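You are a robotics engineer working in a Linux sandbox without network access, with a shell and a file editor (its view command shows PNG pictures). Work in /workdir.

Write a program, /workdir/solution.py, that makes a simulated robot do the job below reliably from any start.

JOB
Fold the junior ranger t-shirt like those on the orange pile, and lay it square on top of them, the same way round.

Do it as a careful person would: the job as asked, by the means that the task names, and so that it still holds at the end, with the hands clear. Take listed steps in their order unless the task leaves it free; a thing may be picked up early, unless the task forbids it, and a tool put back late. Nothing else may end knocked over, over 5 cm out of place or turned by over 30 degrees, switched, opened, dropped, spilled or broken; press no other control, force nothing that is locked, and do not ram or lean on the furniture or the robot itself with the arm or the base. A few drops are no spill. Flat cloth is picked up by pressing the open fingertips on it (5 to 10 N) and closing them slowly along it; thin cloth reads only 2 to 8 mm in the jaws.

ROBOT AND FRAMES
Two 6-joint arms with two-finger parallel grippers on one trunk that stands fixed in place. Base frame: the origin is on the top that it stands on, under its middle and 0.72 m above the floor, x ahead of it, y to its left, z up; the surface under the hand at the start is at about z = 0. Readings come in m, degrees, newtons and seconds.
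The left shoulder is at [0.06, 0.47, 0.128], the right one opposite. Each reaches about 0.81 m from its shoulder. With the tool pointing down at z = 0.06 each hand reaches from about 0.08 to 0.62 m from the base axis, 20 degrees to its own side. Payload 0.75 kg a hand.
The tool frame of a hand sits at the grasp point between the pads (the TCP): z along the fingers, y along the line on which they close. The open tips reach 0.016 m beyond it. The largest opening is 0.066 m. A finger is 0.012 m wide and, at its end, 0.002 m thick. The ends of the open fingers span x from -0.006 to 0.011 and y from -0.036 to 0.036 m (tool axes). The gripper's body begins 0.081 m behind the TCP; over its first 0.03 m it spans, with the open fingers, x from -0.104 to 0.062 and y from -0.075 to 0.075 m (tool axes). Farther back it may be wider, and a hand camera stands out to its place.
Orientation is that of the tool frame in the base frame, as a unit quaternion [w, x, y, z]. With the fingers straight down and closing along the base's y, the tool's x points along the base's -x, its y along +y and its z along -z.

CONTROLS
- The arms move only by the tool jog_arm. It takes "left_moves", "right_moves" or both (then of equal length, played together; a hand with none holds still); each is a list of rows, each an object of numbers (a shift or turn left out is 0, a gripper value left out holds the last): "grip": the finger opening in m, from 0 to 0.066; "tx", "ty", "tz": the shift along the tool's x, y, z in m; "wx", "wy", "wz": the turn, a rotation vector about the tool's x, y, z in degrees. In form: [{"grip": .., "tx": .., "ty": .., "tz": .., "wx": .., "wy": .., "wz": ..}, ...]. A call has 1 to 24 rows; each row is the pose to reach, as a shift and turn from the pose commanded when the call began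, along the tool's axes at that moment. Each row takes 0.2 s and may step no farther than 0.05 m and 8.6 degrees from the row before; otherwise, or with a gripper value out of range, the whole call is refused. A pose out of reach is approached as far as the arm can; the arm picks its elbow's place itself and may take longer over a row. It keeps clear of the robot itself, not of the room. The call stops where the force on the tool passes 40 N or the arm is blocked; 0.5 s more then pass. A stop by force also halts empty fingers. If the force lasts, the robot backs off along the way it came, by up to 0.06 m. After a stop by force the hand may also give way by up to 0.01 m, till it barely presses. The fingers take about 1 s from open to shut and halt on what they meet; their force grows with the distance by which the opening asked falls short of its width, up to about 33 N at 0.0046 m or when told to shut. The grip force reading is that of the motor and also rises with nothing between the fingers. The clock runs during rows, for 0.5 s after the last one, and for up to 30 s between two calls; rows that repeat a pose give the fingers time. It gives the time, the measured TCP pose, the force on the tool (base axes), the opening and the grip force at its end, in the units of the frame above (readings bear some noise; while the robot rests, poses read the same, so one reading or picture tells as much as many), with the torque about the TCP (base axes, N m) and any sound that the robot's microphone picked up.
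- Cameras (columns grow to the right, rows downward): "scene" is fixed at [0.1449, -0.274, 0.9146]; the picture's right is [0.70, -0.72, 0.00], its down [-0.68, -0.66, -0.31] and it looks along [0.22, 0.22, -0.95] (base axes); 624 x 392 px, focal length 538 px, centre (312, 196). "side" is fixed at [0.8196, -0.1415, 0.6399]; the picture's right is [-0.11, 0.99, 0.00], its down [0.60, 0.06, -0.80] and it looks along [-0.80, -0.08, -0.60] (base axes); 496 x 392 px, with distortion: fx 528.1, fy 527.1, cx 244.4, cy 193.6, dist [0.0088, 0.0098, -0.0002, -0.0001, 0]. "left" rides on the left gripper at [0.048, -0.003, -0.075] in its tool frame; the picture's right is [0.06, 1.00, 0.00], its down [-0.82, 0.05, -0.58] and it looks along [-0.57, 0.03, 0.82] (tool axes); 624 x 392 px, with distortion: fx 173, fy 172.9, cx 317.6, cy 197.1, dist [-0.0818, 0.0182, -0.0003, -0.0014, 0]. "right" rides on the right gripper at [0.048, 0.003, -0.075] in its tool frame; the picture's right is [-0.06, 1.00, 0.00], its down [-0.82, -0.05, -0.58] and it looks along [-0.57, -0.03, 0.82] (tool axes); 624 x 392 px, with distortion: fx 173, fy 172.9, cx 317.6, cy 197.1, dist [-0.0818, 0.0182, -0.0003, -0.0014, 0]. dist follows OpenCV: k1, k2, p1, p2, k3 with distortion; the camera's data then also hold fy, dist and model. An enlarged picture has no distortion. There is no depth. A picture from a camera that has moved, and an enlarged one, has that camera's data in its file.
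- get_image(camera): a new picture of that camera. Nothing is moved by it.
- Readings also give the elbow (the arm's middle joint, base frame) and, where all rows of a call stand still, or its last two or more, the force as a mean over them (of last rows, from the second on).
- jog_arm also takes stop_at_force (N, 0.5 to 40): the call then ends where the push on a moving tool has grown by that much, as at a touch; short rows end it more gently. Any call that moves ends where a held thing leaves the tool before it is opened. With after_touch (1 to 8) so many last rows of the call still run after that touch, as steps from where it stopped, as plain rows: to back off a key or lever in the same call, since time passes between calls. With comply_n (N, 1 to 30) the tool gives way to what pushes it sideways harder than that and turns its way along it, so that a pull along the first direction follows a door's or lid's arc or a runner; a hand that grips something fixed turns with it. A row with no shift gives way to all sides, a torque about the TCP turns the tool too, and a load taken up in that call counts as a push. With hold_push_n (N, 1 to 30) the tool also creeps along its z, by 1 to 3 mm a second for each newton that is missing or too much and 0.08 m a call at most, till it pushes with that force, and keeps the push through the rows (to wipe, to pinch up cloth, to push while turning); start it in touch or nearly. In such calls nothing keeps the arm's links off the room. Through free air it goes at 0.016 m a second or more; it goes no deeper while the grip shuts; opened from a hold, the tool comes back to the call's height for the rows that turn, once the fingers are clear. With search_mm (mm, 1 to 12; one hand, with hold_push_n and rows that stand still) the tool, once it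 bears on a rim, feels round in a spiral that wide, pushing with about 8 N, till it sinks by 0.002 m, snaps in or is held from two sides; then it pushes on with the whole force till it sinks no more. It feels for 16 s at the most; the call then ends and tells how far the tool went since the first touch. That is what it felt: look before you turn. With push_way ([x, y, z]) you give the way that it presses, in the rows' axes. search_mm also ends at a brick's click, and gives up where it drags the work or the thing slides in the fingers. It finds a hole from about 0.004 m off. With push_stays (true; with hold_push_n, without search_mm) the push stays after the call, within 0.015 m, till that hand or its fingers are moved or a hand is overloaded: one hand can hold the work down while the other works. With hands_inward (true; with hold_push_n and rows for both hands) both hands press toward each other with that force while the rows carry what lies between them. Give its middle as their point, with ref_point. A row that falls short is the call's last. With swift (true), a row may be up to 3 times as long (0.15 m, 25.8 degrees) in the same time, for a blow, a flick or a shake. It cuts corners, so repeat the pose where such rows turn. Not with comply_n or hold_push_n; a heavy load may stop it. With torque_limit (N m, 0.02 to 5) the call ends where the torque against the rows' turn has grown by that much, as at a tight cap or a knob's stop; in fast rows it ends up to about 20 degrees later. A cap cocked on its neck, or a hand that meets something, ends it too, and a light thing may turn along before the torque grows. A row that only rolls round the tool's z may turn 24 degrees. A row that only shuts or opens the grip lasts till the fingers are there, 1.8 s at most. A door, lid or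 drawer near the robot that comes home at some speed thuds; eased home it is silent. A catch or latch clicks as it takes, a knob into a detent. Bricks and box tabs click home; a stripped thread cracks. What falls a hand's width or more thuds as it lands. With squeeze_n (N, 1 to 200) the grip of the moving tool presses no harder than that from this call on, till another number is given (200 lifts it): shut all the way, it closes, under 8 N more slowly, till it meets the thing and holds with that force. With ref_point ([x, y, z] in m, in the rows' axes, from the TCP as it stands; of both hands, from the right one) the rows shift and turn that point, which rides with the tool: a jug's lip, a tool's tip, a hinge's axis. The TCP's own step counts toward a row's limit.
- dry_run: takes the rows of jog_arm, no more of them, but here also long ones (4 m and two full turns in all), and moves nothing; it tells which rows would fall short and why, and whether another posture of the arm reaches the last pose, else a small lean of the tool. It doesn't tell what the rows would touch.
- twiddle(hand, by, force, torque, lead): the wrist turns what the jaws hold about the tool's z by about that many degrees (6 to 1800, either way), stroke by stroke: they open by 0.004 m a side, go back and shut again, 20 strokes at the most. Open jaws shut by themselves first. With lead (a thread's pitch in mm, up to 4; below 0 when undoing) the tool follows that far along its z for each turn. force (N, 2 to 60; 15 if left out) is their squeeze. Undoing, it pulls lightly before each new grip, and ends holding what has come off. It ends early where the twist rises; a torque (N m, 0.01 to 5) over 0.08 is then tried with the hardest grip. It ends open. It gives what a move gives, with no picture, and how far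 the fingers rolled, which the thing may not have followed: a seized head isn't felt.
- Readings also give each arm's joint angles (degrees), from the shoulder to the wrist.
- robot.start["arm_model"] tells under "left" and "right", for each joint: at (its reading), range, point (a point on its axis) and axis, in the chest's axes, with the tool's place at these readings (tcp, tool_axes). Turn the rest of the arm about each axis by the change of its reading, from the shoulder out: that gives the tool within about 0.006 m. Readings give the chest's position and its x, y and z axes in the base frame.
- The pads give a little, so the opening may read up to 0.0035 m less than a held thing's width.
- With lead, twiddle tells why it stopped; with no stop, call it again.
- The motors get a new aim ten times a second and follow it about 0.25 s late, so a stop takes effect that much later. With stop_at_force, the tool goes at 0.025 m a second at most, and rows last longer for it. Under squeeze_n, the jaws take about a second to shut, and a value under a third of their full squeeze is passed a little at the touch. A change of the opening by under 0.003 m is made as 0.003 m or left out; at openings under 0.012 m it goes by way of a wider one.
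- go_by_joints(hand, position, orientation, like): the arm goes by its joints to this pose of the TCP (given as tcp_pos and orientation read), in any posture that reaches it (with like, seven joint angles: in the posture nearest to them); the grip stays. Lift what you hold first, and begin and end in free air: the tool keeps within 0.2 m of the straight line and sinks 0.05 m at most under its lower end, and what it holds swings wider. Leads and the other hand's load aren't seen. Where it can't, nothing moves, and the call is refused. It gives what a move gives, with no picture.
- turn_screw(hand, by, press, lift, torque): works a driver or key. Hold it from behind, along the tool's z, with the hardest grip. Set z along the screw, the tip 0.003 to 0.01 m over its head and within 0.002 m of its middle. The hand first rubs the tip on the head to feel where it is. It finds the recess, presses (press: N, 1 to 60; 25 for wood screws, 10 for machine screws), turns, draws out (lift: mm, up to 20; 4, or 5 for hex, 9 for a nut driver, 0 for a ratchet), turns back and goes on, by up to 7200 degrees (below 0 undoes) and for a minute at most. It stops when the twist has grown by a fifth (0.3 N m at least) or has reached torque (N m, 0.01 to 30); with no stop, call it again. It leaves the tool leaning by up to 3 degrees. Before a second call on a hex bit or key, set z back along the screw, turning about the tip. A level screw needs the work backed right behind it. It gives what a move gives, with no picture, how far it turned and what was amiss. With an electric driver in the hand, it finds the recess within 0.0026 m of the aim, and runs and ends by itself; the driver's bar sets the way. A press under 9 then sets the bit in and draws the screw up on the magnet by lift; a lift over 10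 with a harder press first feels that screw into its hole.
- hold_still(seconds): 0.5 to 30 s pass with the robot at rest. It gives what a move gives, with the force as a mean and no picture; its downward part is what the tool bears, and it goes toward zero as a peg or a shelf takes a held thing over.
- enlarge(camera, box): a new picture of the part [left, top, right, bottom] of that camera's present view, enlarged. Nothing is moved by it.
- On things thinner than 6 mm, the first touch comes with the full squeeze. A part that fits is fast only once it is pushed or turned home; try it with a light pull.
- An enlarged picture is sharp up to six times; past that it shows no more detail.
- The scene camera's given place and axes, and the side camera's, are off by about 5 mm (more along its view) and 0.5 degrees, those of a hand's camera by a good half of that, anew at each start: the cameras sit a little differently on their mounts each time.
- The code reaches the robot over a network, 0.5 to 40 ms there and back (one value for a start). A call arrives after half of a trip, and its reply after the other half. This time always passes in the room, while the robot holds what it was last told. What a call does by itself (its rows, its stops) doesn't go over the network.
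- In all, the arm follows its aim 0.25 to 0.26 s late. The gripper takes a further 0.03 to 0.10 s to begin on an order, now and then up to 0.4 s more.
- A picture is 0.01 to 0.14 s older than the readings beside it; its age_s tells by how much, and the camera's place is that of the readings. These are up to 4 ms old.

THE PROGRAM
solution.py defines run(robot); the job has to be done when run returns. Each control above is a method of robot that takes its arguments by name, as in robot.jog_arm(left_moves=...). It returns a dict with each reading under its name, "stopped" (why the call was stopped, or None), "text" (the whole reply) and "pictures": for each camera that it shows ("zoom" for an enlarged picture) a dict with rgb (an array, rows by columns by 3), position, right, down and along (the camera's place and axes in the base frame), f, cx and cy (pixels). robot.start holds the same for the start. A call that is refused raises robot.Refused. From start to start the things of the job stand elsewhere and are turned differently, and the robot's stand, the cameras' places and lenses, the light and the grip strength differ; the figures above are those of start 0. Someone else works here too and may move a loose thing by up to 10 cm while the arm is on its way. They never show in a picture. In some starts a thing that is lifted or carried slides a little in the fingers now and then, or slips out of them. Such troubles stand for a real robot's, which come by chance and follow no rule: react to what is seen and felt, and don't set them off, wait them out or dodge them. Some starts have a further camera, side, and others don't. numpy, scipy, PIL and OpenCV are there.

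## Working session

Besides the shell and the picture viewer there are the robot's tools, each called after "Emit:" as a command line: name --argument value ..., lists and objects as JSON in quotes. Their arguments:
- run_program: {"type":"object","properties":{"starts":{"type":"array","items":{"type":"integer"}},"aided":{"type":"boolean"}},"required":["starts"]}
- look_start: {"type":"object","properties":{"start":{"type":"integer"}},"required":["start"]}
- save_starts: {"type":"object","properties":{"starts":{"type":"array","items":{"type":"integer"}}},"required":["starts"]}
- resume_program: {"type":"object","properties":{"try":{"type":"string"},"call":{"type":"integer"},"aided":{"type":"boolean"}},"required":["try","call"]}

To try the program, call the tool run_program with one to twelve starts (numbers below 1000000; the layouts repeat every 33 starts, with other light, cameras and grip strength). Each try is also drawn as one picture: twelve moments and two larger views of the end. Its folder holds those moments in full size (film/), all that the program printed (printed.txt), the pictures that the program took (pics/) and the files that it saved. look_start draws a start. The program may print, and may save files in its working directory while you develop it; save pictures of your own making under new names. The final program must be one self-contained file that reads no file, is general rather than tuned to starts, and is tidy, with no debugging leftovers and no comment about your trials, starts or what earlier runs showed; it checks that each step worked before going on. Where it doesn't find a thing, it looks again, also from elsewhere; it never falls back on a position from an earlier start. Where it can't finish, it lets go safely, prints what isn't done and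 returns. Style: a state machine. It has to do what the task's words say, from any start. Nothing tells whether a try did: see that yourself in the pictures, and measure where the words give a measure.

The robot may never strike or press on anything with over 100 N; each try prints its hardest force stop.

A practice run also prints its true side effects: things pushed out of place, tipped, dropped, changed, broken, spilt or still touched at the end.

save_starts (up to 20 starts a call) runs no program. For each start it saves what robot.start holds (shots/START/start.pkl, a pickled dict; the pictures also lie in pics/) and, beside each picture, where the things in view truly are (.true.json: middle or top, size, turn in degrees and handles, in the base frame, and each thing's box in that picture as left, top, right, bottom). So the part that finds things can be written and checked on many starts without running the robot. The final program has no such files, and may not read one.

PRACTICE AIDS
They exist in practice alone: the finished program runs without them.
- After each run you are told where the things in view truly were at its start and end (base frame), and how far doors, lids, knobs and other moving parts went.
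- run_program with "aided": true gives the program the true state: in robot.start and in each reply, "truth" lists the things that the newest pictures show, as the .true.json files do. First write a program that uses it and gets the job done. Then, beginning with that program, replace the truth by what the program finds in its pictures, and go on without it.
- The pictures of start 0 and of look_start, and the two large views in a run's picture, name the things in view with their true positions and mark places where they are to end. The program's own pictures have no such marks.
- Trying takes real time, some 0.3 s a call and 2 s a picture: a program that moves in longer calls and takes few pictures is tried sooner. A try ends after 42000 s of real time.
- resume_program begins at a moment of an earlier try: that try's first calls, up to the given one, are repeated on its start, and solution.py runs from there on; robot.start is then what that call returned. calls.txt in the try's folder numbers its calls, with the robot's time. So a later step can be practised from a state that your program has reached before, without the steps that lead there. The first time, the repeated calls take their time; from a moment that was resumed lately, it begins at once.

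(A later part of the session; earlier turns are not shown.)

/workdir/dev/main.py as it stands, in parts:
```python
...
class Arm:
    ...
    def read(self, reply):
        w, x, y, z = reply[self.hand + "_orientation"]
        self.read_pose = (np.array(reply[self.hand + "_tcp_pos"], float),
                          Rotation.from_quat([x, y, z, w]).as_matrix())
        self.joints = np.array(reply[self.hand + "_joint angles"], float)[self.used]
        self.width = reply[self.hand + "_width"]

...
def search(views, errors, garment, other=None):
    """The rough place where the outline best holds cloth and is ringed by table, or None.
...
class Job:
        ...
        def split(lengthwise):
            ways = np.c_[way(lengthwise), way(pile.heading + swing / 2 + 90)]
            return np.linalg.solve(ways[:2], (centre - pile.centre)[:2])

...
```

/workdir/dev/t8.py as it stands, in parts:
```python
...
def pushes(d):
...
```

Emit:
run_program --starts '[66,67,68,69,70,71,72,73,74,75,76,77]' --aided true

```text
start 66: the program ran to its end; ended at 212 s after 133 calls; force stops 0; side effects: none; picture: runs/020_start66/film.png
truly, at the start (base frame, m): orange t-shirt middle [0.264, -0.101, 0.002], its own corners (two of the hem, then the upper outer ends) [[0.525, -0.216, 0.002], [0.456, 0.11, 0.002], [0.099, 0.122, 0.003], [0.204, -0.372, 0.003]], the middle of its top edge [0.066, -0.143, 0.002], 100% lying open; folded orange t-shirt middle [0.32, 0.262, 0.031], turned 113.0 degrees; folded orange t-shirt middle [0.323, 0.26, 0.01], turned 110.0 degrees
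truly, at the end (base frame, m): orange t-shirt middle [0.319, 0.259, 0.053], its own corners (two of the hem, then the upper outer ends) [[0.243, 0.185, 0.043], [0.227, 0.24, 0.043], [0.312, 0.202, 0.043], [0.283, 0.289, 0.058]], the middle of its top edge [0.215, 0.216, 0.043], 28% lying open; folded orange t-shirt middle [0.318, 0.255, 0.031], turned 111.0 degrees; folded orange t-shirt middle [0.311, 0.253, 0.01], turned 110.0 degrees
Done: the shirt lies folded on the pile.

start 67: the program ran to its end; ended at 200 s after 129 calls; force stops 0; side effects: none; picture: runs/020_start67/film.png
truly, at the start (base frame, m): orange t-shirt middle [0.264, -0.101, 0.002], its own corners (two of the hem, then the upper outer ends) [[0.525, -0.216, 0.002], [0.456, 0.11, 0.002], [0.099, 0.122, 0.003], [0.204, -0.372, 0.003]], the middle of its top edge [0.066, -0.143, 0.002], 100% lying open; folded orange t-shirt middle [0.283, 0.332, 0.031], turned 112.0 degrees; folded orange t-shirt middle [0.286, 0.329, 0.01], turned 110.0 degrees
truly, at the end (base frame, m): orange t-shirt middle [0.288, 0.333, 0.052], its own corners (two of the hem, then the upper outer ends) [[0.191, 0.279, 0.043], [0.201, 0.316, 0.043], [0.306, 0.288, 0.043], [0.235, 0.369, 0.051]], the middle of its top edge [0.178, 0.294, 0.051], 28% lying open; folded orange t-shirt middle [0.278, 0.323, 0.031], turned 109.0 degrees; folded orange t-shirt middle [0.27, 0.323, 0.01], turned 109.0 degrees
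Done: the shirt lies folded on the pile.

start 68: the program ran to its end; ended at 218 s after 137 calls; force stops 0; side effects: none; picture: runs/020_start68/film.png
truly, at the start (base frame, m): orange t-shirt middle [0.264, -0.101, 0.002], its own corners (two of the hem, then the upper outer ends) [[0.525, -0.216, 0.002], [0.456, 0.11, 0.002], [0.099, 0.122, 0.003], [0.204, -0.372, 0.003]], the middle of its top edge [0.066, -0.143, 0.002], 100% lying open; folded orange t-shirt middle [0.348, 0.357, 0.031], turned 79.0 degrees; folded orange t-shirt middle [0.35, 0.357, 0.01], turned 76.0 degrees
truly, at the end (base frame, m): orange t-shirt middle [0.348, 0.349, 0.052], its own corners (two of the hem, then the upper outer ends) [[0.254, 0.357, 0.043], [0.267, 0.399, 0.043], [0.325, 0.313, 0.043], [0.32, 0.407, 0.051]], the middle of its top edge [0.233, 0.37, 0.043], 30% lying open; folded orange t-shirt middle [0.339, 0.346, 0.031], turned 77.0 degrees; folded orange t-shirt middle [0.332, 0.351, 0.01], turned 76.0 degrees
Done: the shirt lies folded on the pile.

start 69: the program ran to its end; ended at 193 s after 123 calls; force stops 0; side effects: none; picture: runs/020_start69/film.png
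truly, at the start (base frame, m): orange t-shirt middle [0.264, -0.101, 0.002], its own corners (two of the hem, then the upper outer ends) [[0.525, -0.216, 0.002], [0.456, 0.11, 0.002], [0.099, 0.122, 0.003], [0.204, -0.372, 0.003]], the middle of its top edge [0.066, -0.143, 0.002], 100% lying open; folded orange t-shirt middle [0.28, 0.242, 0.031], turned 78.0 degrees; folded orange t-shirt middle [0.282, 0.241, 0.01], turned 75.0 degrees
truly, at the end (base frame, m): orange t-shirt middle [0.287, 0.238, 0.052], its own corners (two of the hem, then the upper outer ends) [[0.188, 0.249, 0.043], [0.203, 0.271, 0.043], [0.256, 0.19, 0.043], [0.276, 0.293, 0.051]], the middle of its top edge [0.174, 0.268, 0.043], 29% lying open; folded orange t-shirt middle [0.275, 0.237, 0.031], turned 75.0 degrees; folded orange t-shirt middle [0.271, 0.243, 0.01], turned 75.0 degrees
Done: the shirt lies folded on the pile.

start 70: the program ran to its end; ended at 212 s after 138 calls; force stops 0; side effects: none; picture: runs/020_start70/film.png
truly, at the start (base frame, m): orange t-shirt middle [0.264, -0.101, 0.002], its own corners (two of the hem, then the upper outer ends) [[0.525, -0.216, 0.002], [0.456, 0.11, 0.002], [0.099, 0.122, 0.003], [0.204, -0.372, 0.003]], the middle of its top edge [0.066, -0.143, 0.002], 100% lying open; folded orange t-shirt middle [0.335, 0.336, 0.031], turned 100.0 degrees; folded orange t-shirt middle [0.335, 0.326, 0.01], turned 98.0 degrees
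truly, at the end (base frame, m): orange t-shirt middle [0.334, 0.338, 0.052], its own corners (two of the hem, then the upper outer ends) [[0.26, 0.312, 0.043], [0.235, 0.351, 0.043], [0.307, 0.277, 0.043], [0.296, 0.378, 0.051]], the middle of its top edge [0.219, 0.323, 0.041], 29% lying open; folded orange t-shirt middle [0.332, 0.333, 0.031], turned 97.0 degrees; folded orange t-shirt middle [0.322, 0.327, 0.01], turned 97.0 degrees
Done: the shirt lies folded on the pile.

start 71: the program ran to its end; ended at 209 s after 134 calls; force stops 0; side effects: none; picture: runs/020_start71/film.png
truly, at the start (base frame, m): orange t-shirt middle [0.264, -0.101, 0.002], its own corners (two of the hem, then the upper outer ends) [[0.525, -0.216, 0.002], [0.456, 0.11, 0.002], [0.099, 0.122, 0.003], [0.204, -0.372, 0.003]], the middle of its top edge [0.066, -0.143, 0.002], 100% lying open; folded orange t-shirt middle [0.327, 0.264, 0.031], turned 117.0 degrees; folded orange t-shirt middle [0.33, 0.265, 0.01], turned 115.0 degrees
truly, at the end (base frame, m): orange t-shirt middle [0.33, 0.268, 0.052], its own corners (two of the hem, then the upper outer ends) [[0.248, 0.212, 0.043], [0.224, 0.255, 0.043], [0.323, 0.218, 0.043], [0.287, 0.306, 0.051]], the middle of its top edge [0.229, 0.215, 0.047], 29% lying open; folded orange t-shirt middle [0.323, 0.26, 0.031], turned 114.0 degrees; folded orange t-shirt middle [0.316, 0.263, 0.01], turned 114.0 degrees
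Done: the shirt lies folded on the pile.

start 72: the program ran to its end; ended at 194 s after 129 calls; force stops 0; side effects: none; picture: runs/020_start72/film.png
truly, at the start (base frame, m): orange t-shirt middle [0.264, -0.101, 0.002], its own corners (two of the hem, then the upper outer ends) [[0.525, -0.216, 0.002], [0.456, 0.11, 0.002], [0.099, 0.122, 0.003], [0.204, -0.372, 0.003]], the middle of its top edge [0.066, -0.143, 0.002], 100% lying open; folded orange t-shirt middle [0.347, 0.326, 0.031], turned 80.0 degrees; folded orange t-shirt middle [0.349, 0.327, 0.01], turned 78.0 degrees
truly, at the end (base frame, m): orange t-shirt middle [0.347, 0.322, 0.052], its own corners (two of the hem, then the upper outer ends) [[0.266, 0.334, 0.043], [0.264, 0.368, 0.043], [0.305, 0.281, 0.043], [0.334, 0.375, 0.052]], the middle of its top edge [0.231, 0.34, 0.042], 29% lying open; folded orange t-shirt middle [0.342, 0.322, 0.031], turned 77.0 degrees; folded orange t-shirt middle [0.336, 0.328, 0.01], turned 77.0 degrees
Done: the shirt lies folded on the pile.

start 73: the program ran to its end; ended at 195 s after 131 calls; force stops 1, the hardest at 46 N; side effects: none; picture: runs/020_start73/film.png
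truly, at the start (base frame, m): orange t-shirt middle [0.264, -0.101, 0.002], its own corners (two of the hem, then the upper outer ends) [[0.525, -0.216, 0.002], [0.456, 0.11, 0.002], [0.099, 0.122, 0.003], [0.204, -0.372, 0.003]], the middle of its top edge [0.066, -0.143, 0.002], 100% lying open; folded orange t-shirt middle [0.349, 0.336, 0.031], turned 86.0 degrees; folded orange t-shirt middle [0.351, 0.336, 0.01], turned 83.0 degrees
truly, at the end (base frame, m): orange t-shirt middle [0.362, 0.349, 0.051], its own corners (two of the hem, then the upper outer ends) [[0.286, 0.357, 0.052], [0.286, 0.361, 0.047], [0.302, 0.288, 0.043], [0.345, 0.407, 0.048]], the middle of its top edge [0.245, 0.366, 0.043], 26% lying open; folded orange t-shirt middle [0.331, 0.311, 0.031], turned 83.0 degrees; folded orange t-shirt middle [0.325, 0.32, 0.01], turned 83.0 degrees
MISHAP smooth
Not done: the shirt is not seen to lie square on the pile (smooth: stopped in row 6 (left hand): the force on the tool passed its limit at 46 N (the readings are from after the stop); the commanded pose is now the measured one)

start 74: the program ran to its end; ended at 211 s after 137 calls; force stops 0; side effects: none; picture: runs/020_start74/film.png
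truly, at the start (base frame, m): orange t-shirt middle [0.264, -0.101, 0.002], its own corners (two of the hem, then the upper outer ends) [[0.525, -0.216, 0.002], [0.456, 0.11, 0.002], [0.099, 0.122, 0.003], [0.204, -0.372, 0.003]], the middle of its top edge [0.066, -0.143, 0.002], 100% lying open; folded orange t-shirt middle [0.36, 0.339, 0.031], turned 79.0 degrees; folded orange t-shirt middle [0.362, 0.34, 0.01], turned 77.0 degrees
truly, at the end (base frame, m): orange t-shirt middle [0.362, 0.331, 0.052], its own corners (two of the hem, then the upper outer ends) [[0.267, 0.336, 0.043], [0.273, 0.377, 0.043], [0.321, 0.288, 0.043], [0.355, 0.384, 0.059]], the middle of its top edge [0.25, 0.348, 0.044], 28% lying open; folded orange t-shirt middle [0.357, 0.33, 0.031], turned 77.0 degrees; folded orange t-shirt middle [0.352, 0.336, 0.01], turned 76.0 degrees
Done: the shirt lies folded on the pile.

start 75: the program ran to its end; ended at 206 s after 134 calls; force stops 0; side effects: none; picture: runs/020_start75/film.png
truly, at the start (base frame, m): orange t-shirt middle [0.264, -0.101, 0.002], its own corners (two of the hem, then the upper outer ends) [[0.525, -0.216, 0.002], [0.456, 0.11, 0.002], [0.099, 0.122, 0.003], [0.204, -0.372, 0.003]], the middle of its top edge [0.066, -0.143, 0.002], 100% lying open; folded orange t-shirt middle [0.361, 0.287, 0.031], turned 110.0 degrees; folded orange t-shirt middle [0.363, 0.282, 0.01], turned 107.0 degrees
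truly, at the end (base frame, m): orange t-shirt middle [0.361, 0.289, 0.052], its own corners (two of the hem, then the upper outer ends) [[0.277, 0.223, 0.046], [0.265, 0.27, 0.043], [0.35, 0.227, 0.043], [0.324, 0.327, 0.051]], the middle of its top edge [0.256, 0.251, 0.044], 28% lying open; folded orange t-shirt middle [0.358, 0.285, 0.031], turned 107.0 degrees; folded orange t-shirt middle [0.351, 0.282, 0.01], turned 107.0 degrees
Done: the shirt lies folded on the pile.

start 76: the program ran to its end; ended at 197 s after 128 calls; force stops 0; side effects: none; picture: runs/020_start76/film.png
truly, at the start (base frame, m): orange t-shirt middle [0.264, -0.101, 0.002], its own corners (two of the hem, then the upper outer ends) [[0.525, -0.216, 0.002], [0.456, 0.11, 0.002], [0.099, 0.122, 0.003], [0.204, -0.372, 0.003]], the middle of its top edge [0.066, -0.143, 0.002], 100% lying open; folded orange t-shirt middle [0.271, 0.313, 0.031], turned 111.0 degrees; folded orange t-shirt middle [0.273, 0.308, 0.01], turned 108.0 degrees
truly, at the end (base frame, m): orange t-shirt middle [0.281, 0.316, 0.052], its own corners (two of the hem, then the upper outer ends) [[0.194, 0.265, 0.043], [0.193, 0.294, 0.043], [0.281, 0.259, 0.043], [0.248, 0.356, 0.051]], the middle of its top edge [0.171, 0.275, 0.053], 29% lying open; folded orange t-shirt middle [0.266, 0.307, 0.031], turned 108.0 degrees; folded orange t-shirt middle [0.259, 0.304, 0.01], turned 108.0 degrees
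Done: the shirt lies folded on the pile.

start 77: the program ran to its end; ended at 178 s after 113 calls; force stops 0; side effects: none; picture: runs/020_start77/film.png
truly, at the start (base frame, m): orange t-shirt middle [0.264, -0.101, 0.002], its own corners (two of the hem, then the upper outer ends) [[0.525, -0.216, 0.002], [0.456, 0.11, 0.002], [0.099, 0.122, 0.003], [0.204, -0.372, 0.003]], the middle of its top edge [0.066, -0.143, 0.002], 100% lying open; folded orange t-shirt middle [0.285, 0.318, 0.031], turned 77.0 degrees; folded orange t-shirt middle [0.286, 0.317, 0.01], turned 74.0 degrees
truly, at the end (base frame, m): orange t-shirt middle [0.275, 0.308, 0.052], its own corners (two of the hem, then the upper outer ends) [[0.175, 0.318, 0.043], [0.191, 0.344, 0.043], [0.239, 0.263, 0.043], [0.259, 0.358, 0.051]], the middle of its top edge [0.164, 0.342, 0.048], 29% lying open; folded orange t-shirt middle [0.261, 0.306, 0.031], turned 75.0 degrees; folded orange t-shirt middle [0.263, 0.311, 0.01], turned 74.0 degrees
Done: the shirt lies folded on the pile.
```

```bash
cd /workdir/dev && sed -n '/STATE lift/,$p' ../runs/020_start73/log.txt | cut -c1-220; for s in 66 67 68 69 70 71 72 73 74 75 76 77; do echo $s $(grep OVER ../runs/020_start$s/log.txt); done; python3 res3.py 020
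```

```text
STATE lift
[ 664 125] lift  | l [ 0.301 -0.012  0.38 ] e[ 0  0 -2] F[ 1  1 -6] w6.8 d-8 | r [ 0.294 -0.175  0.392] e[ 0 -1  8] F[ -7  -8 -14] w4.9 d4
[ 725 128] lift  | l [0.376 0.051 0.403] e[ 0  5 12] F[-3  3 -2] w6.6 d-8 | r [0.219 0.003 0.399] e[-1 -3  6] F[ -3 -12 -11] w4.9 d4
STATE lay
[ 749 130] lay  | l [0.385 0.018 0.397] e[0 6 6] F[-6  7 -7] w6.6 d-8 | r [ 0.226 -0.022  0.391] e[ 0  7 -2] F[ 3 10  4] w4.9 d4
[ 788 132] lay  | l [0.366 0.096 0.278] e[ 0  3 12] F[ 0 -1  3] w6.5 d-8 | r [0.208 0.049 0.269] e[ 2 -2  5] F[ -5 -18  -9] w4.9 d4
[ 842 134] lay  | l [0.314 0.299 0.182] e[ -1  -1 -10] F[ 8 -8  1] w6.5 d-8 | r [0.165 0.232 0.176] e[ 7 -6 -7] F[ -2 -21  -4] w4.9 d4
[ 904 137] lay  | l [0.36  0.14  0.116] e[-1  3 -5] F[-10  13  -2] w6.5 d-8 | r [0.202 0.102 0.107] e[  3  -2 -13] F[ 4 16 -1] w4.9 d4
[ 962 139] lay  | l [0.375 0.075 0.066] e[3 3 8] F[-12  16   7] w7.5 d-8 | r [0.216 0.036 0.065] e[1 1 7] F[ 6 12 -2] w4.9 d4
STATE check_lay
  OVER [ 0.014 -0.001  0.004 -0.002]
STATE release
[1001 141] release  | l [0.375 0.07  0.06 ] e F[ 5 -7  5] w30.4 d-8 | r [0.217 0.037 0.065] e F[ 0  0 -1] w29.9 d4
[1020 142] release  | l [0.379 0.061 0.151] e[  1  -3 -16] F[ 0 -2 -6] w30.4 d-8 | r [0.212 0.015 0.167] e[-1 -2  5] F[-1 -6 -4] w29.9 d4
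STATE smooth
[1023 146] smooth  | r [ 0.324 -0.518  0.234] e[-6  2 14] F[-7  2 -6] w29.9 d4
[1025 149] smooth  | l [0.325 0.198 0.107] e[ 0 -3 -5] F[ 8 -8  1] w40.5 d-8
[1103 151] smooth  | l [0.326 0.203 0.101] e[  0   2 -11] F[ 1 -1 -6] w40.3 d-8
[1105 152] smooth  | l [0.269 0.191 0.107] e[ 3  0 -5] F[ 7 -8  0] w40.3 d-8
[1163 154] smooth stopped in row 6 (left hand): the force on the tool passed its limit at 46 N (the readings are from after the stop); the commanded pose is now the measured one | l [0.277 0.187 0.069] e[ 11  -3 -43] F[-
  MISHAP 41, in smooth
    self.hands.move(step=0.02, left=[down, down, above])
    ~~~~~~~~~~~~~~~^^^^^^^^^^^^^^^^^^^^^^^^^^^^^^^^^^^^^
  File "solution.py", line 240, in move
    self.play(tracks)
    ~~~~~~~~~^^^^^^^^
  File "solution.py", line 1037, in _p
    try: _play(s,tracks,**k)
         ~~~~~^^^^^^^^^^^^^^
  File "solution.py", line 225, in play
    raise Trouble(reply["stopped"] or "a hand fell short of its goal")
<run_path>.Trouble: stopped in row 6 (left hand): the force on the tool passed its limit at 46 N (the readings are from after the stop); the commanded pose is now the measured one

[1200 154] smooth  | l [0.277 0.187 0.069] e F[-1  3  3] w40.1 d-8 | r [ 0.325 -0.519  0.235] e F[2 0 1] w39.9 d4
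[1243 156] smooth  | l [0.274 0.189 0.179] e[ -2   0 -10] F[ 1 -1 -5] w40.3 d-8
STATE inspect
[1249 158] inspect  | l [0.274 0.063 0.347] e[-2 -3 -3] F[ -5  13 -10] w66.0 d-8
[1251 159] inspect  | l [0.261 0.137 0.345] e[ 1 -8 -5] F[  6 -12   8] w66.0 d-8
  OVER [ 0.038  0.016 -0.005  0.034]
  LOC [25, 26] c[0.284 0.111] h6.4 L0.257 W0.203 t0.042 sup0.76 sh0.67 0.1s [([0.274, 0.097], 94.0), ([0.272, 0.097], 95.0)]
STATE return_pile
  PUSH [90.     0.094 -6.441  0.   ]
[1253 161] return_pi  | l [ 0.287 -0.029  0.126] e[-2  2 -2] F[-8 18 -5] w66.0 d-8
[1255 162] return_pi  | l [ 0.287 -0.023  0.023] e[-1 -1 -2] F[-8 20 -1] w66.0 d-8
[1255 163] return_pi  | l [ 0.286 -0.014  0.021] e[-1 -2 -2] F[-8 21  0] w66.0 d-8
[1279 164] return_pi  | l [0.27  0.037 0.017] e[-6 -6 -6] F[  6 -18   1] w66.0 d-8
[1313 166] return_pi  | l [0.263 0.088 0.017] e[-5 -2 -5] F[  5 -14  -3] w66.0 d-8
[1325 168] return_pi  | l [0.266 0.058 0.138] e[ -2  -1 -10] F[ 0 -1 -5] w66.0 d-8
  expect c[0.278 0.205] h0.0 L0.257 W0.203 t0.042 sup0.76 sh0.67
[1326 169] return_pi  | l [0.276 0.183 0.325] e[-2 -2 -5] F[ 0  0 -6] w66.0 d-8
  LOC [27] c[0.28 0.2 ] h-5.6 L0.256 W0.208 t0.042 sup0.75 sh0.69 0.1s [([0.269, 0.187], 87.0), ([0.27, 0.192], 87.0)]
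  PUSH [0.    0.054 0.    0.   ]
[1330 172] return_pi  | l [0.106 0.214 0.135] e[-2 -2  8] F[ 0 -1  4] w66.0 d-8
[1331 174] return_pi  | l [0.118 0.211 0.036] e[-2 -4  7] F[ 0 -1  5] w66.0 d-8
[1331 174] return_pi  | l [0.129 0.21  0.029] e[-2 -4  2] F[ 0 -2  4] w66.0 d-8
[1354 176] return_pi  | l [0.178 0.209 0.024] e[-4  0 -2] F[-3  7  2] w66.0 d-8
[1369 176] return_pi  | l [0.189 0.208 0.025] e[-4  0 -1] F[-4  6  2] w66.0 d-8
[1377 178] return_pi  | l [0.162 0.21  0.139] e[ 0 -2 -9] F[ 1  0 -6] w66.0 d-8
  expect c[0.333 0.194] h-5.6 L0.256 W0.208 t0.042 sup0.75 sh0.69
[1380 182] return_pi  | l [0.328 0.173 0.326] e[-4 -1 -4] F[-8  9 -9] w66.0 d-8
  LOC [28] c[0.328 0.191] h-8.3 L0.256 W0.209 t0.042 sup0.71 sh0.70 0.1s [([0.316, 0.179], 84.0), ([0.311, 0.189], 84.0)]
  PUSH [90.     0.144  4.148  0.   ]
[1382 183] return_pi  | l [0.306 0.043 0.121] e[-5  0 -6] F[-6 15 -4] w66.0 d-8
[1383 185] return_pi  | l [0.31  0.051 0.016] e[-3 -4 -8] F[  6 -13   3] w65.8 d-8
[1384 186] return_pi  | l [0.307 0.059 0.017] e[-7 -6 -6] F[  7 -16  -1] w66.0 d-8
[1404 187] return_pi  | l [0.319 0.119 0.022] e[-5 -2 -1] F[  8 -13  -3] w66.0 d-8
[1436 188] return_pi  | l [0.329 0.166 0.023] e[-4 -3  1] F[  7 -12  -4] w66.0 d-8
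[1462 190] return_pi  | l [0.335 0.212 0.024] e[-5 -5  1] F[  7 -10  -4] w66.0 d-8
[1471 192] return_pi  | l [0.336 0.185 0.144] e[-1 -1 -4] F[ 1 -1 -6] w66.0 d-8
  expect c[0.344 0.334] h-4.1 L0.256 W0.209 t0.042 sup0.71 sh0.70
[1472 193] return_pi  | l [0.341 0.311 0.328] e[-1 -3 -2] F[ 0  0 -5] w66.0 d-8
  LOC [29] c[0.342 0.323] h-9.3 L0.256 W0.209 t0.042 sup0.73 sh0.70 0.1s [([0.331, 0.311], 83.0), ([0.325, 0.32], 83.0)]
STATE finish
[1474 195] finish  | l [0.299 0.5   0.304] e[-1  0  4] F[7 1 4] w66.0 d-8 | r [ 0.326 -0.519  0.235] e[-4  1 15] F[-2  1  0] w66.0 d4
66 OVER [ 0.002 0.015 0.005 -0.001] OVER [-0.001 0.012 0.014 0.008]
67 OVER [ 0.015 0.012 -0.002 -0.055] OVER [0.009 0.015 0.009 0.006]
68 OVER [ 0.01 0.02 0.007 -0.065] OVER [0.005 0.018 0.008 0.008]
69 OVER [0.007 0.01 0.008 0.001] OVER [0.006 0.013 0.009 0.003]
70 OVER [ 0.003 0.014 0.019 -0.071] OVER [0.004 0.023 0.017 0.007]
71 OVER [ 0.004 0.014 0.008 -0.001] OVER [0.003 0.013 0.009 0.006]
72 OVER [ 0.003 0.012 0.015 -0. ] OVER [0.005 0.015 0.013 0.011]
73 OVER [ 0.014 -0.001 0.004 -0.002] OVER [ 0.038 0.016 -0.005 0.034]
74 OVER [ 0. 0.01 0.016 -0. ] OVER [0. 0.011 0.011 0.006]
75 OVER [ 0.01 0.013 0.002 -0.005] OVER [0.002 0.009 0.011 0.01 ]
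76 OVER [ 0.012 0.009 0. -0.001] OVER [0.008 0.013 0.004 0.004]
77 OVER [ 0.019 0.012 0.002 -0.003] OVER [0.013 0.015 0.002 0.006]
66 top0.071 z0.052 open0.29 c[3 3] n[-111 0] [ 95 100] [-103 96] [-96 -94] [103 -78]
67 top0.069 z0.052 open0.29 c[13 5] n[-104 4] [119 101] [-90 94] [-95 -89] [104 -84]
68 top0.071 z0.052 open0.3 c[7 5] n[-109 -1] [106 100] [-98 97] [-98 -93] [100 -87]
69 top0.071 z0.052 open0.28 c[11 4] n[-105 5] [106 94] [-100 95] [-100 -84] [105 -88]
70 top0.072 z0.052 open0.29 c[2 5] n[-114 3] [ 89 102] [-116 94] [-100 -94] [106 -79]
71 top0.07 z0.052 open0.29 c[10 3] n[-104 -5] [106 94] [-97 95] [-88 -92] [107 -87]
72 top0.071 z0.052 open0.29 c[6 2] n[-112 -8] [98 95] [-109 92] [-101 -94] [114 -81]
73 top0.072 z0.051 open0.26 c[26 41] n[-91 44] [125 112] [-96 123] [-80 -43] [131 -41]
74 top0.071 z0.052 open0.28 c[4 2] n[-109 -6] [94 99] [-106 94] [-97 -92] [106 -88]
75 top0.072 z0.052 open0.28 c[4 2] n[-108 -2] [95 90] [-109 90] [-99 -90] [104 -84]
76 top0.075 z0.052 open0.28 c[17 3] n[-100 -3] [108 98] [-96 89] [-86 -90] [113 -85]
77 top0.074 z0.052 open0.29 c[12 4] n[-103 8] [109 93] [-94 100] [-94 -87] [103 -91]
```

View /tmp/a.png

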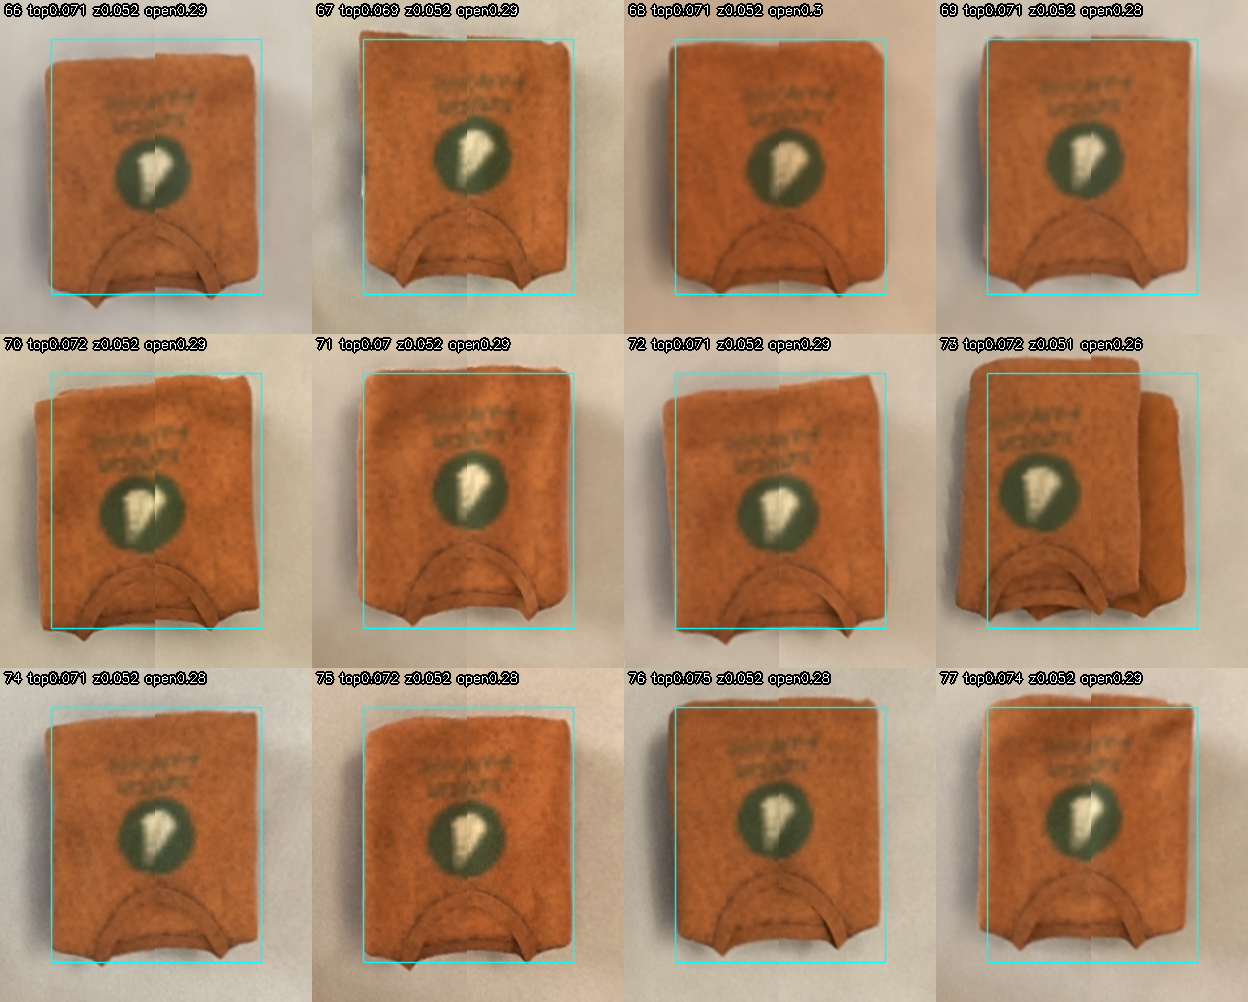

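```bash
cd /workdir/dev && sed -n '1,/STATE halve/p' ../runs/020_start73/log.txt | cut -c1-200; for s in 66 67 68 69 70 71 72 74 75 76 77; do echo $s $(grep measure_p ../runs/020_start$s/log.txt | sed -n '3,6p' | sed 's/.*| l \[//; s/\].*//' | awk '{print $3}'); done; cat t8.py
```

```text
7 None
STATE survey
[   3 3] survey  | l [0.296 0.502 0.296] e[-4  2 -4] F[-5 -2 -5] w66.0 d0 | r [ 0.331 -0.519  0.22 ] e[1 1 0] F[ 0 -1  1] w66.0 d0
  LOC [0] c[ 0.266 -0.096] h11.7 L0.446 W0.333 t0.004 sup1.00 sh0.97 0.3s [([0.264, -0.101], None)]
[   6 6] survey  | l [0.274 0.103 0.143] e[-2  3  3] F[-4  9 -2] w66.0 d0 | r [ 0.24  -0.279  0.141] e[-2 -4  1] F[-4 -4  0] w66.0 d0
[  11 9] survey  | l [0.414 0.042 0.091] e[-1  0  1] F[-12  14  -3] w66.0 d0 | r [ 0.116 -0.081  0.088] e[ 2 -4 -2] F[ -1 -11  -2] w66.0 d0
[  14 10] survey  | l [0.416 0.041 0.15 ] e[ 0 -1  0] F[-12  14  -4] w66.0 d0 | r [ 0.116 -0.079  0.138] e[  2  -2 -12] F[ 0  0 -6] w66.0 d0
  LOC [0, 1, 2, 3, 4] c[ 0.27  -0.099] h12.0 L0.450 W0.335 t0.004 sup1.00 sh0.96 0.2s [([0.264, -0.101], None)]
STATE measure_pile
[  17 13] measure_p  | l [0.298 0.503 0.293] e[-2  3 -7] F[-1 -2 -5] w66.0 d0 | r [ 0.327 -0.518  0.218] e[-3  2 -2] F[-7  2 -6] w66.0 d0
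  LOC [5, 6] c[0.347 0.336] h-4.3 L0.217 W0.176 t0.042 sup0.81 sh0.77 0.3s [([0.349, 0.336], 86.0), ([0.351, 0.336], 83.0)]
[  22 15] measure_p  | l [0.347 0.334 0.135] e[ 1 -2  5] F[ 1 -1  5] w66.0 d0
[  25 18] measure_p  | l [0.349 0.333 0.106] e F[1 0 4] w66.0 d0
[  29 22] measure_p  | l [0.35  0.333 0.079] e F[ 1 -1  4] w66.0 d0
[  32 25] measure_p  | l [0.351 0.333 0.052] e F[2 0 5] w66.0 d0
[  40 28] measure_p  | l [0.352 0.333 0.047] e F[0 0 8] w66.0 d0
[  42 30] measure_p  | l [0.347 0.334 0.096] e[ -2  -3 -12] F[ 0 -1 -6] w66.0 d0
[  44 31] measure_p  | l [0.346 0.347 0.334] e[-2  1  4] F[-7  2 -7] w66.0 d0
[  47 32] measure_p  | l [0.342 0.288 0.335] e[-1  3  5] F[ -7   6 -10] w66.0 d0
  LOC [7, 8, 5] c[0.345 0.336] h-4.5 L0.233 W0.182 t0.021 sup0.95 sh0.70 0.3s [([0.349, 0.336], 86.0), ([0.351, 0.336], 83.0)]
STATE take_middle
[  50 35] take_midd  | l [0.254 0.049 0.148] e[-3  1  8] F[-5 10 -2] w66.0 d0 | r [ 0.315 -0.243  0.14 ] e[-2 -4  0] F[-6 -6 -1] w66.0 d0
  LOC [9, 10, 11] c[ 0.27 -0.1 ] h12.1 L0.450 W0.336 t0.004 sup1.00 sh0.97 0.1s [([0.264, -0.101], None)]
[  55 36] take_midd  | l [0.257 0.044 0.041] e[ 0 -4 13] F[ 1 -2  4] w39.9 d0 | r [ 0.32  -0.239  0.034] e[2 1 6] F[1 2 4] w39.9 d0
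[  88 38] take_midd  | l [0.257 0.042 0.015] e F[ 0 -2  4] w39.9 d0 | r [ 0.322 -0.238  0.019] e F[-2 -2 19] w40.5 d0
[ 121 39] take_midd  | l [0.258 0.04  0.011] e F[ 1 -2 14] w39.9 d0 | r [ 0.321 -0.238  0.019] e F[ 0 -1  8] w40.1 d0
[ 153 40] take_midd  | l [0.258 0.04  0.011] e F[ 0  0 11] w39.9 d0 | r [ 0.321 -0.238  0.019] e F[ 0 -1 15] w40.1 d0
[ 220 43] take_midd  | l [0.258 0.039 0.018] e F[ 1 -6 13] w3.2 d-7 | r [ 0.322 -0.236  0.018] e F[-1 -1 13] w3.6 d1
[ 250 44] take_midd  | l [0.256 0.047 0.042] e[ -2   0 -21] F[ 0 -2 -7] w3.1 d-7 | r [ 0.314 -0.241  0.048] e[ -4  -1 -15] F[ 1  0 -7] w3.4 d1
STATE halve
66 0.133 0.103 0.075 0.053
67 0.133 0.105 0.077 0.057
68 0.133 0.104 0.076 0.054
69 0.138 0.108 0.081 0.055
70 0.135 0.105 0.078 0.053
71 0.134 0.106 0.077 0.052
72 0.134 0.106 0.079 0.053
74 0.136 0.106 0.078 0.054
75 0.132 0.101 0.072 0.051
76 0.134 0.105 0.078 0.054
77 0.132 0.103 0.075 0.054
import re,glob,sys,numpy as np
def pushes(d):
    L=open(d+'/log.txt').read().split('\n'); prev=None
    def tr(l):
        m=re.findall(r'\(\[([\d.-]+), ([\d.-]+)\], ([\d.-]+)\)',l); return np.array(m,float) if len(m)==2 else None
    for i,l in enumerate(L):
        if 'LOC' in l and tr(l) is not None: prev=tr(l)
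        if 'PUSH' in l:
            rows=[]; nxt=None
            for k in L[i+1:]:
                if k.startswith('['):
                    m=re.search(r'\| l \[([^\]]*)\] e(\S*?\[[^\]]*\]|) F\[([^\]]*)\]',k); st=re.search(r'at (\d+) N',k)
                    z=float(m[1].split()[2])
                    if z<0.07: rows.append((z*1000-15,float(m[3].split()[2]),int(st[1]) if st else 0,m[2]==''))
                if 'LOC' in k: nxt=tr(k); break
            yield np.array(l.split('[')[1].strip(']').split(),float),rows,prev,nxt
if __name__=='__main__':
  for run in sys.argv[1:2]:
    for d in sorted(glob.glob(f'/workdir/runs/{run}_start*')):
      if sys.argv[2:] and d.split('start')[-1] not in sys.argv[2:]: continue
      print('==',d[-12:],open(d+'/log.txt').readline().strip()[:90])
      for a,rows,prev,nxt in pushes(d):
        s=f'{a[0]:4.0f} {a[1]*1000:3.0f}: '+' '.join(f'{"T" if t else ""}{z:.0f}'+(f'({f:.0f})' if f>6 and not t else '')+(f'STOP{st}' if st else '') for z,f,st,t in rows)
        if nxt is not None and prev is not None: s+=f' | mv {np.linalg.norm((nxt-prev)[1,:2])*1000:.0f} off {np.linalg.norm(nxt[0,:2]-nxt[1,:2])*1000:.0f}'
        print(s)
```

```bash
cd /workdir/dev && cat > w16.py <<'E'
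import re,glob,numpy as np,sys
from t8 import pushes
D=[]
for d in sorted(glob.glob('/workdir/runs/0[12]*_start*')):
    try: L=open(d+'/log.txt').read().split('\n')
    except Exception: continue
    z=lambda l:float(re.search(r'\| l \[([^\]]*)\]',l)[1].split()[2])
    a=[z(l) for l in L if 'measure_p ' in l and '] e F' in l]; b=[z(l) for l in L if 'take_midd ' in l and '] e F' in l]
    if a and len(b)>2: D.append((a[-1]-.016,b[-2]-.016,a[-1]-b[-2]))
D=np.array(D)*1000; print(len(D),D.mean(0),D.std(0),D.min(0),D.max(0))
for d in sorted(glob.glob('/workdir/runs/020_start*')):
    o=d[-2:]
    for a,rows,prev,nxt in pushes(d):
        if nxt is None or prev is None: o+=f' | {a[0]:.0f} ?'; continue
        def rel(t):
            h=np.radians(t[0,2]-90); return (t[1,:2]-t[0,:2])@np.array([[np.cos(h),-np.sin(h)],[np.sin(h),np.cos(h)]])*1000
        r=rel(nxt)-rel(prev); o+=f' | {a[0]:.0f}/{a[1]*1000:.0f}: {r[0]:.0f},{r[1]:.0f}'
    print(o)
E
python3 w16.py
```

```text
108 [35.34259259  0.67592593 34.66666667] [1.69510208 2.08978425 1.36761485] [31. -5. 31.] [39.  4. 39.]
66 | 180/52: 0,1 | -90/121: -2,1 | 180/36: -1,0 | 90/92: 2,4 | 0/86: -7,-1 | 90/61: -1,-1
67 | -90/205: -1,3 | 180/86: -1,-1 | 90/90: 2,4 | 0/65: -7,1 | 90/130: -2,-1
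68 | 180/56: -0,2 | -90/236: -3,-4 | 180/38: -1,0 | 90/86: 2,5 | 0/92: -6,-2 | 90/153: -1,2
69 | 180/20: -1,-1 | -90/133: -4,-2 | 90/75: 2,5 | 0/35: -5,-1 | 90/42: -0,2
70 | 180/56: -1,0 | -90/208: 3,9 | 180/48: -1,-2 | 90/82: 2,7 | 0/106: -10,-2 | 90/131: -3,-6
71 | 180/80: 4,-2 | 180/60: 0,-0 | -90/82: -4,1 | 90/89: 2,5 | 0/98: -11,1 | 90/66: 0,1
72 | 180/56: -0,-0 | -90/225: -3,-4 | 90/88: 1,7 | 0/67: -7,-3 | 90/128: -0,4
73 | 180/62: -1,-1 | -90/214: -3,-3 | 180/36: 0,-0 | 90/94: 3,5 | 0/54: -7,4 | 90/144: -1,-1
74 | 180/70: -1,-0 | -90/230: -3,-4 | 180/28: -1,0 | 90/85: 2,6 | 0/101: -5,-1 | 90/134: -0,2
75 | 180/92: -1,0 | -90/137: -0,4 | 180/44: -0,-2 | 90/86: 2,7 | 0/129: -6,-2 | 90/88: -2,-3
76 | -90/193: 2,5 | 180/60: -0,-2 | 90/89: 1,6 | 0/44: -10,-3 | 90/110: -2,-2
77 | 180/18: -0,1 | -90/210: -4,-1 | 90/190: 2,7
```

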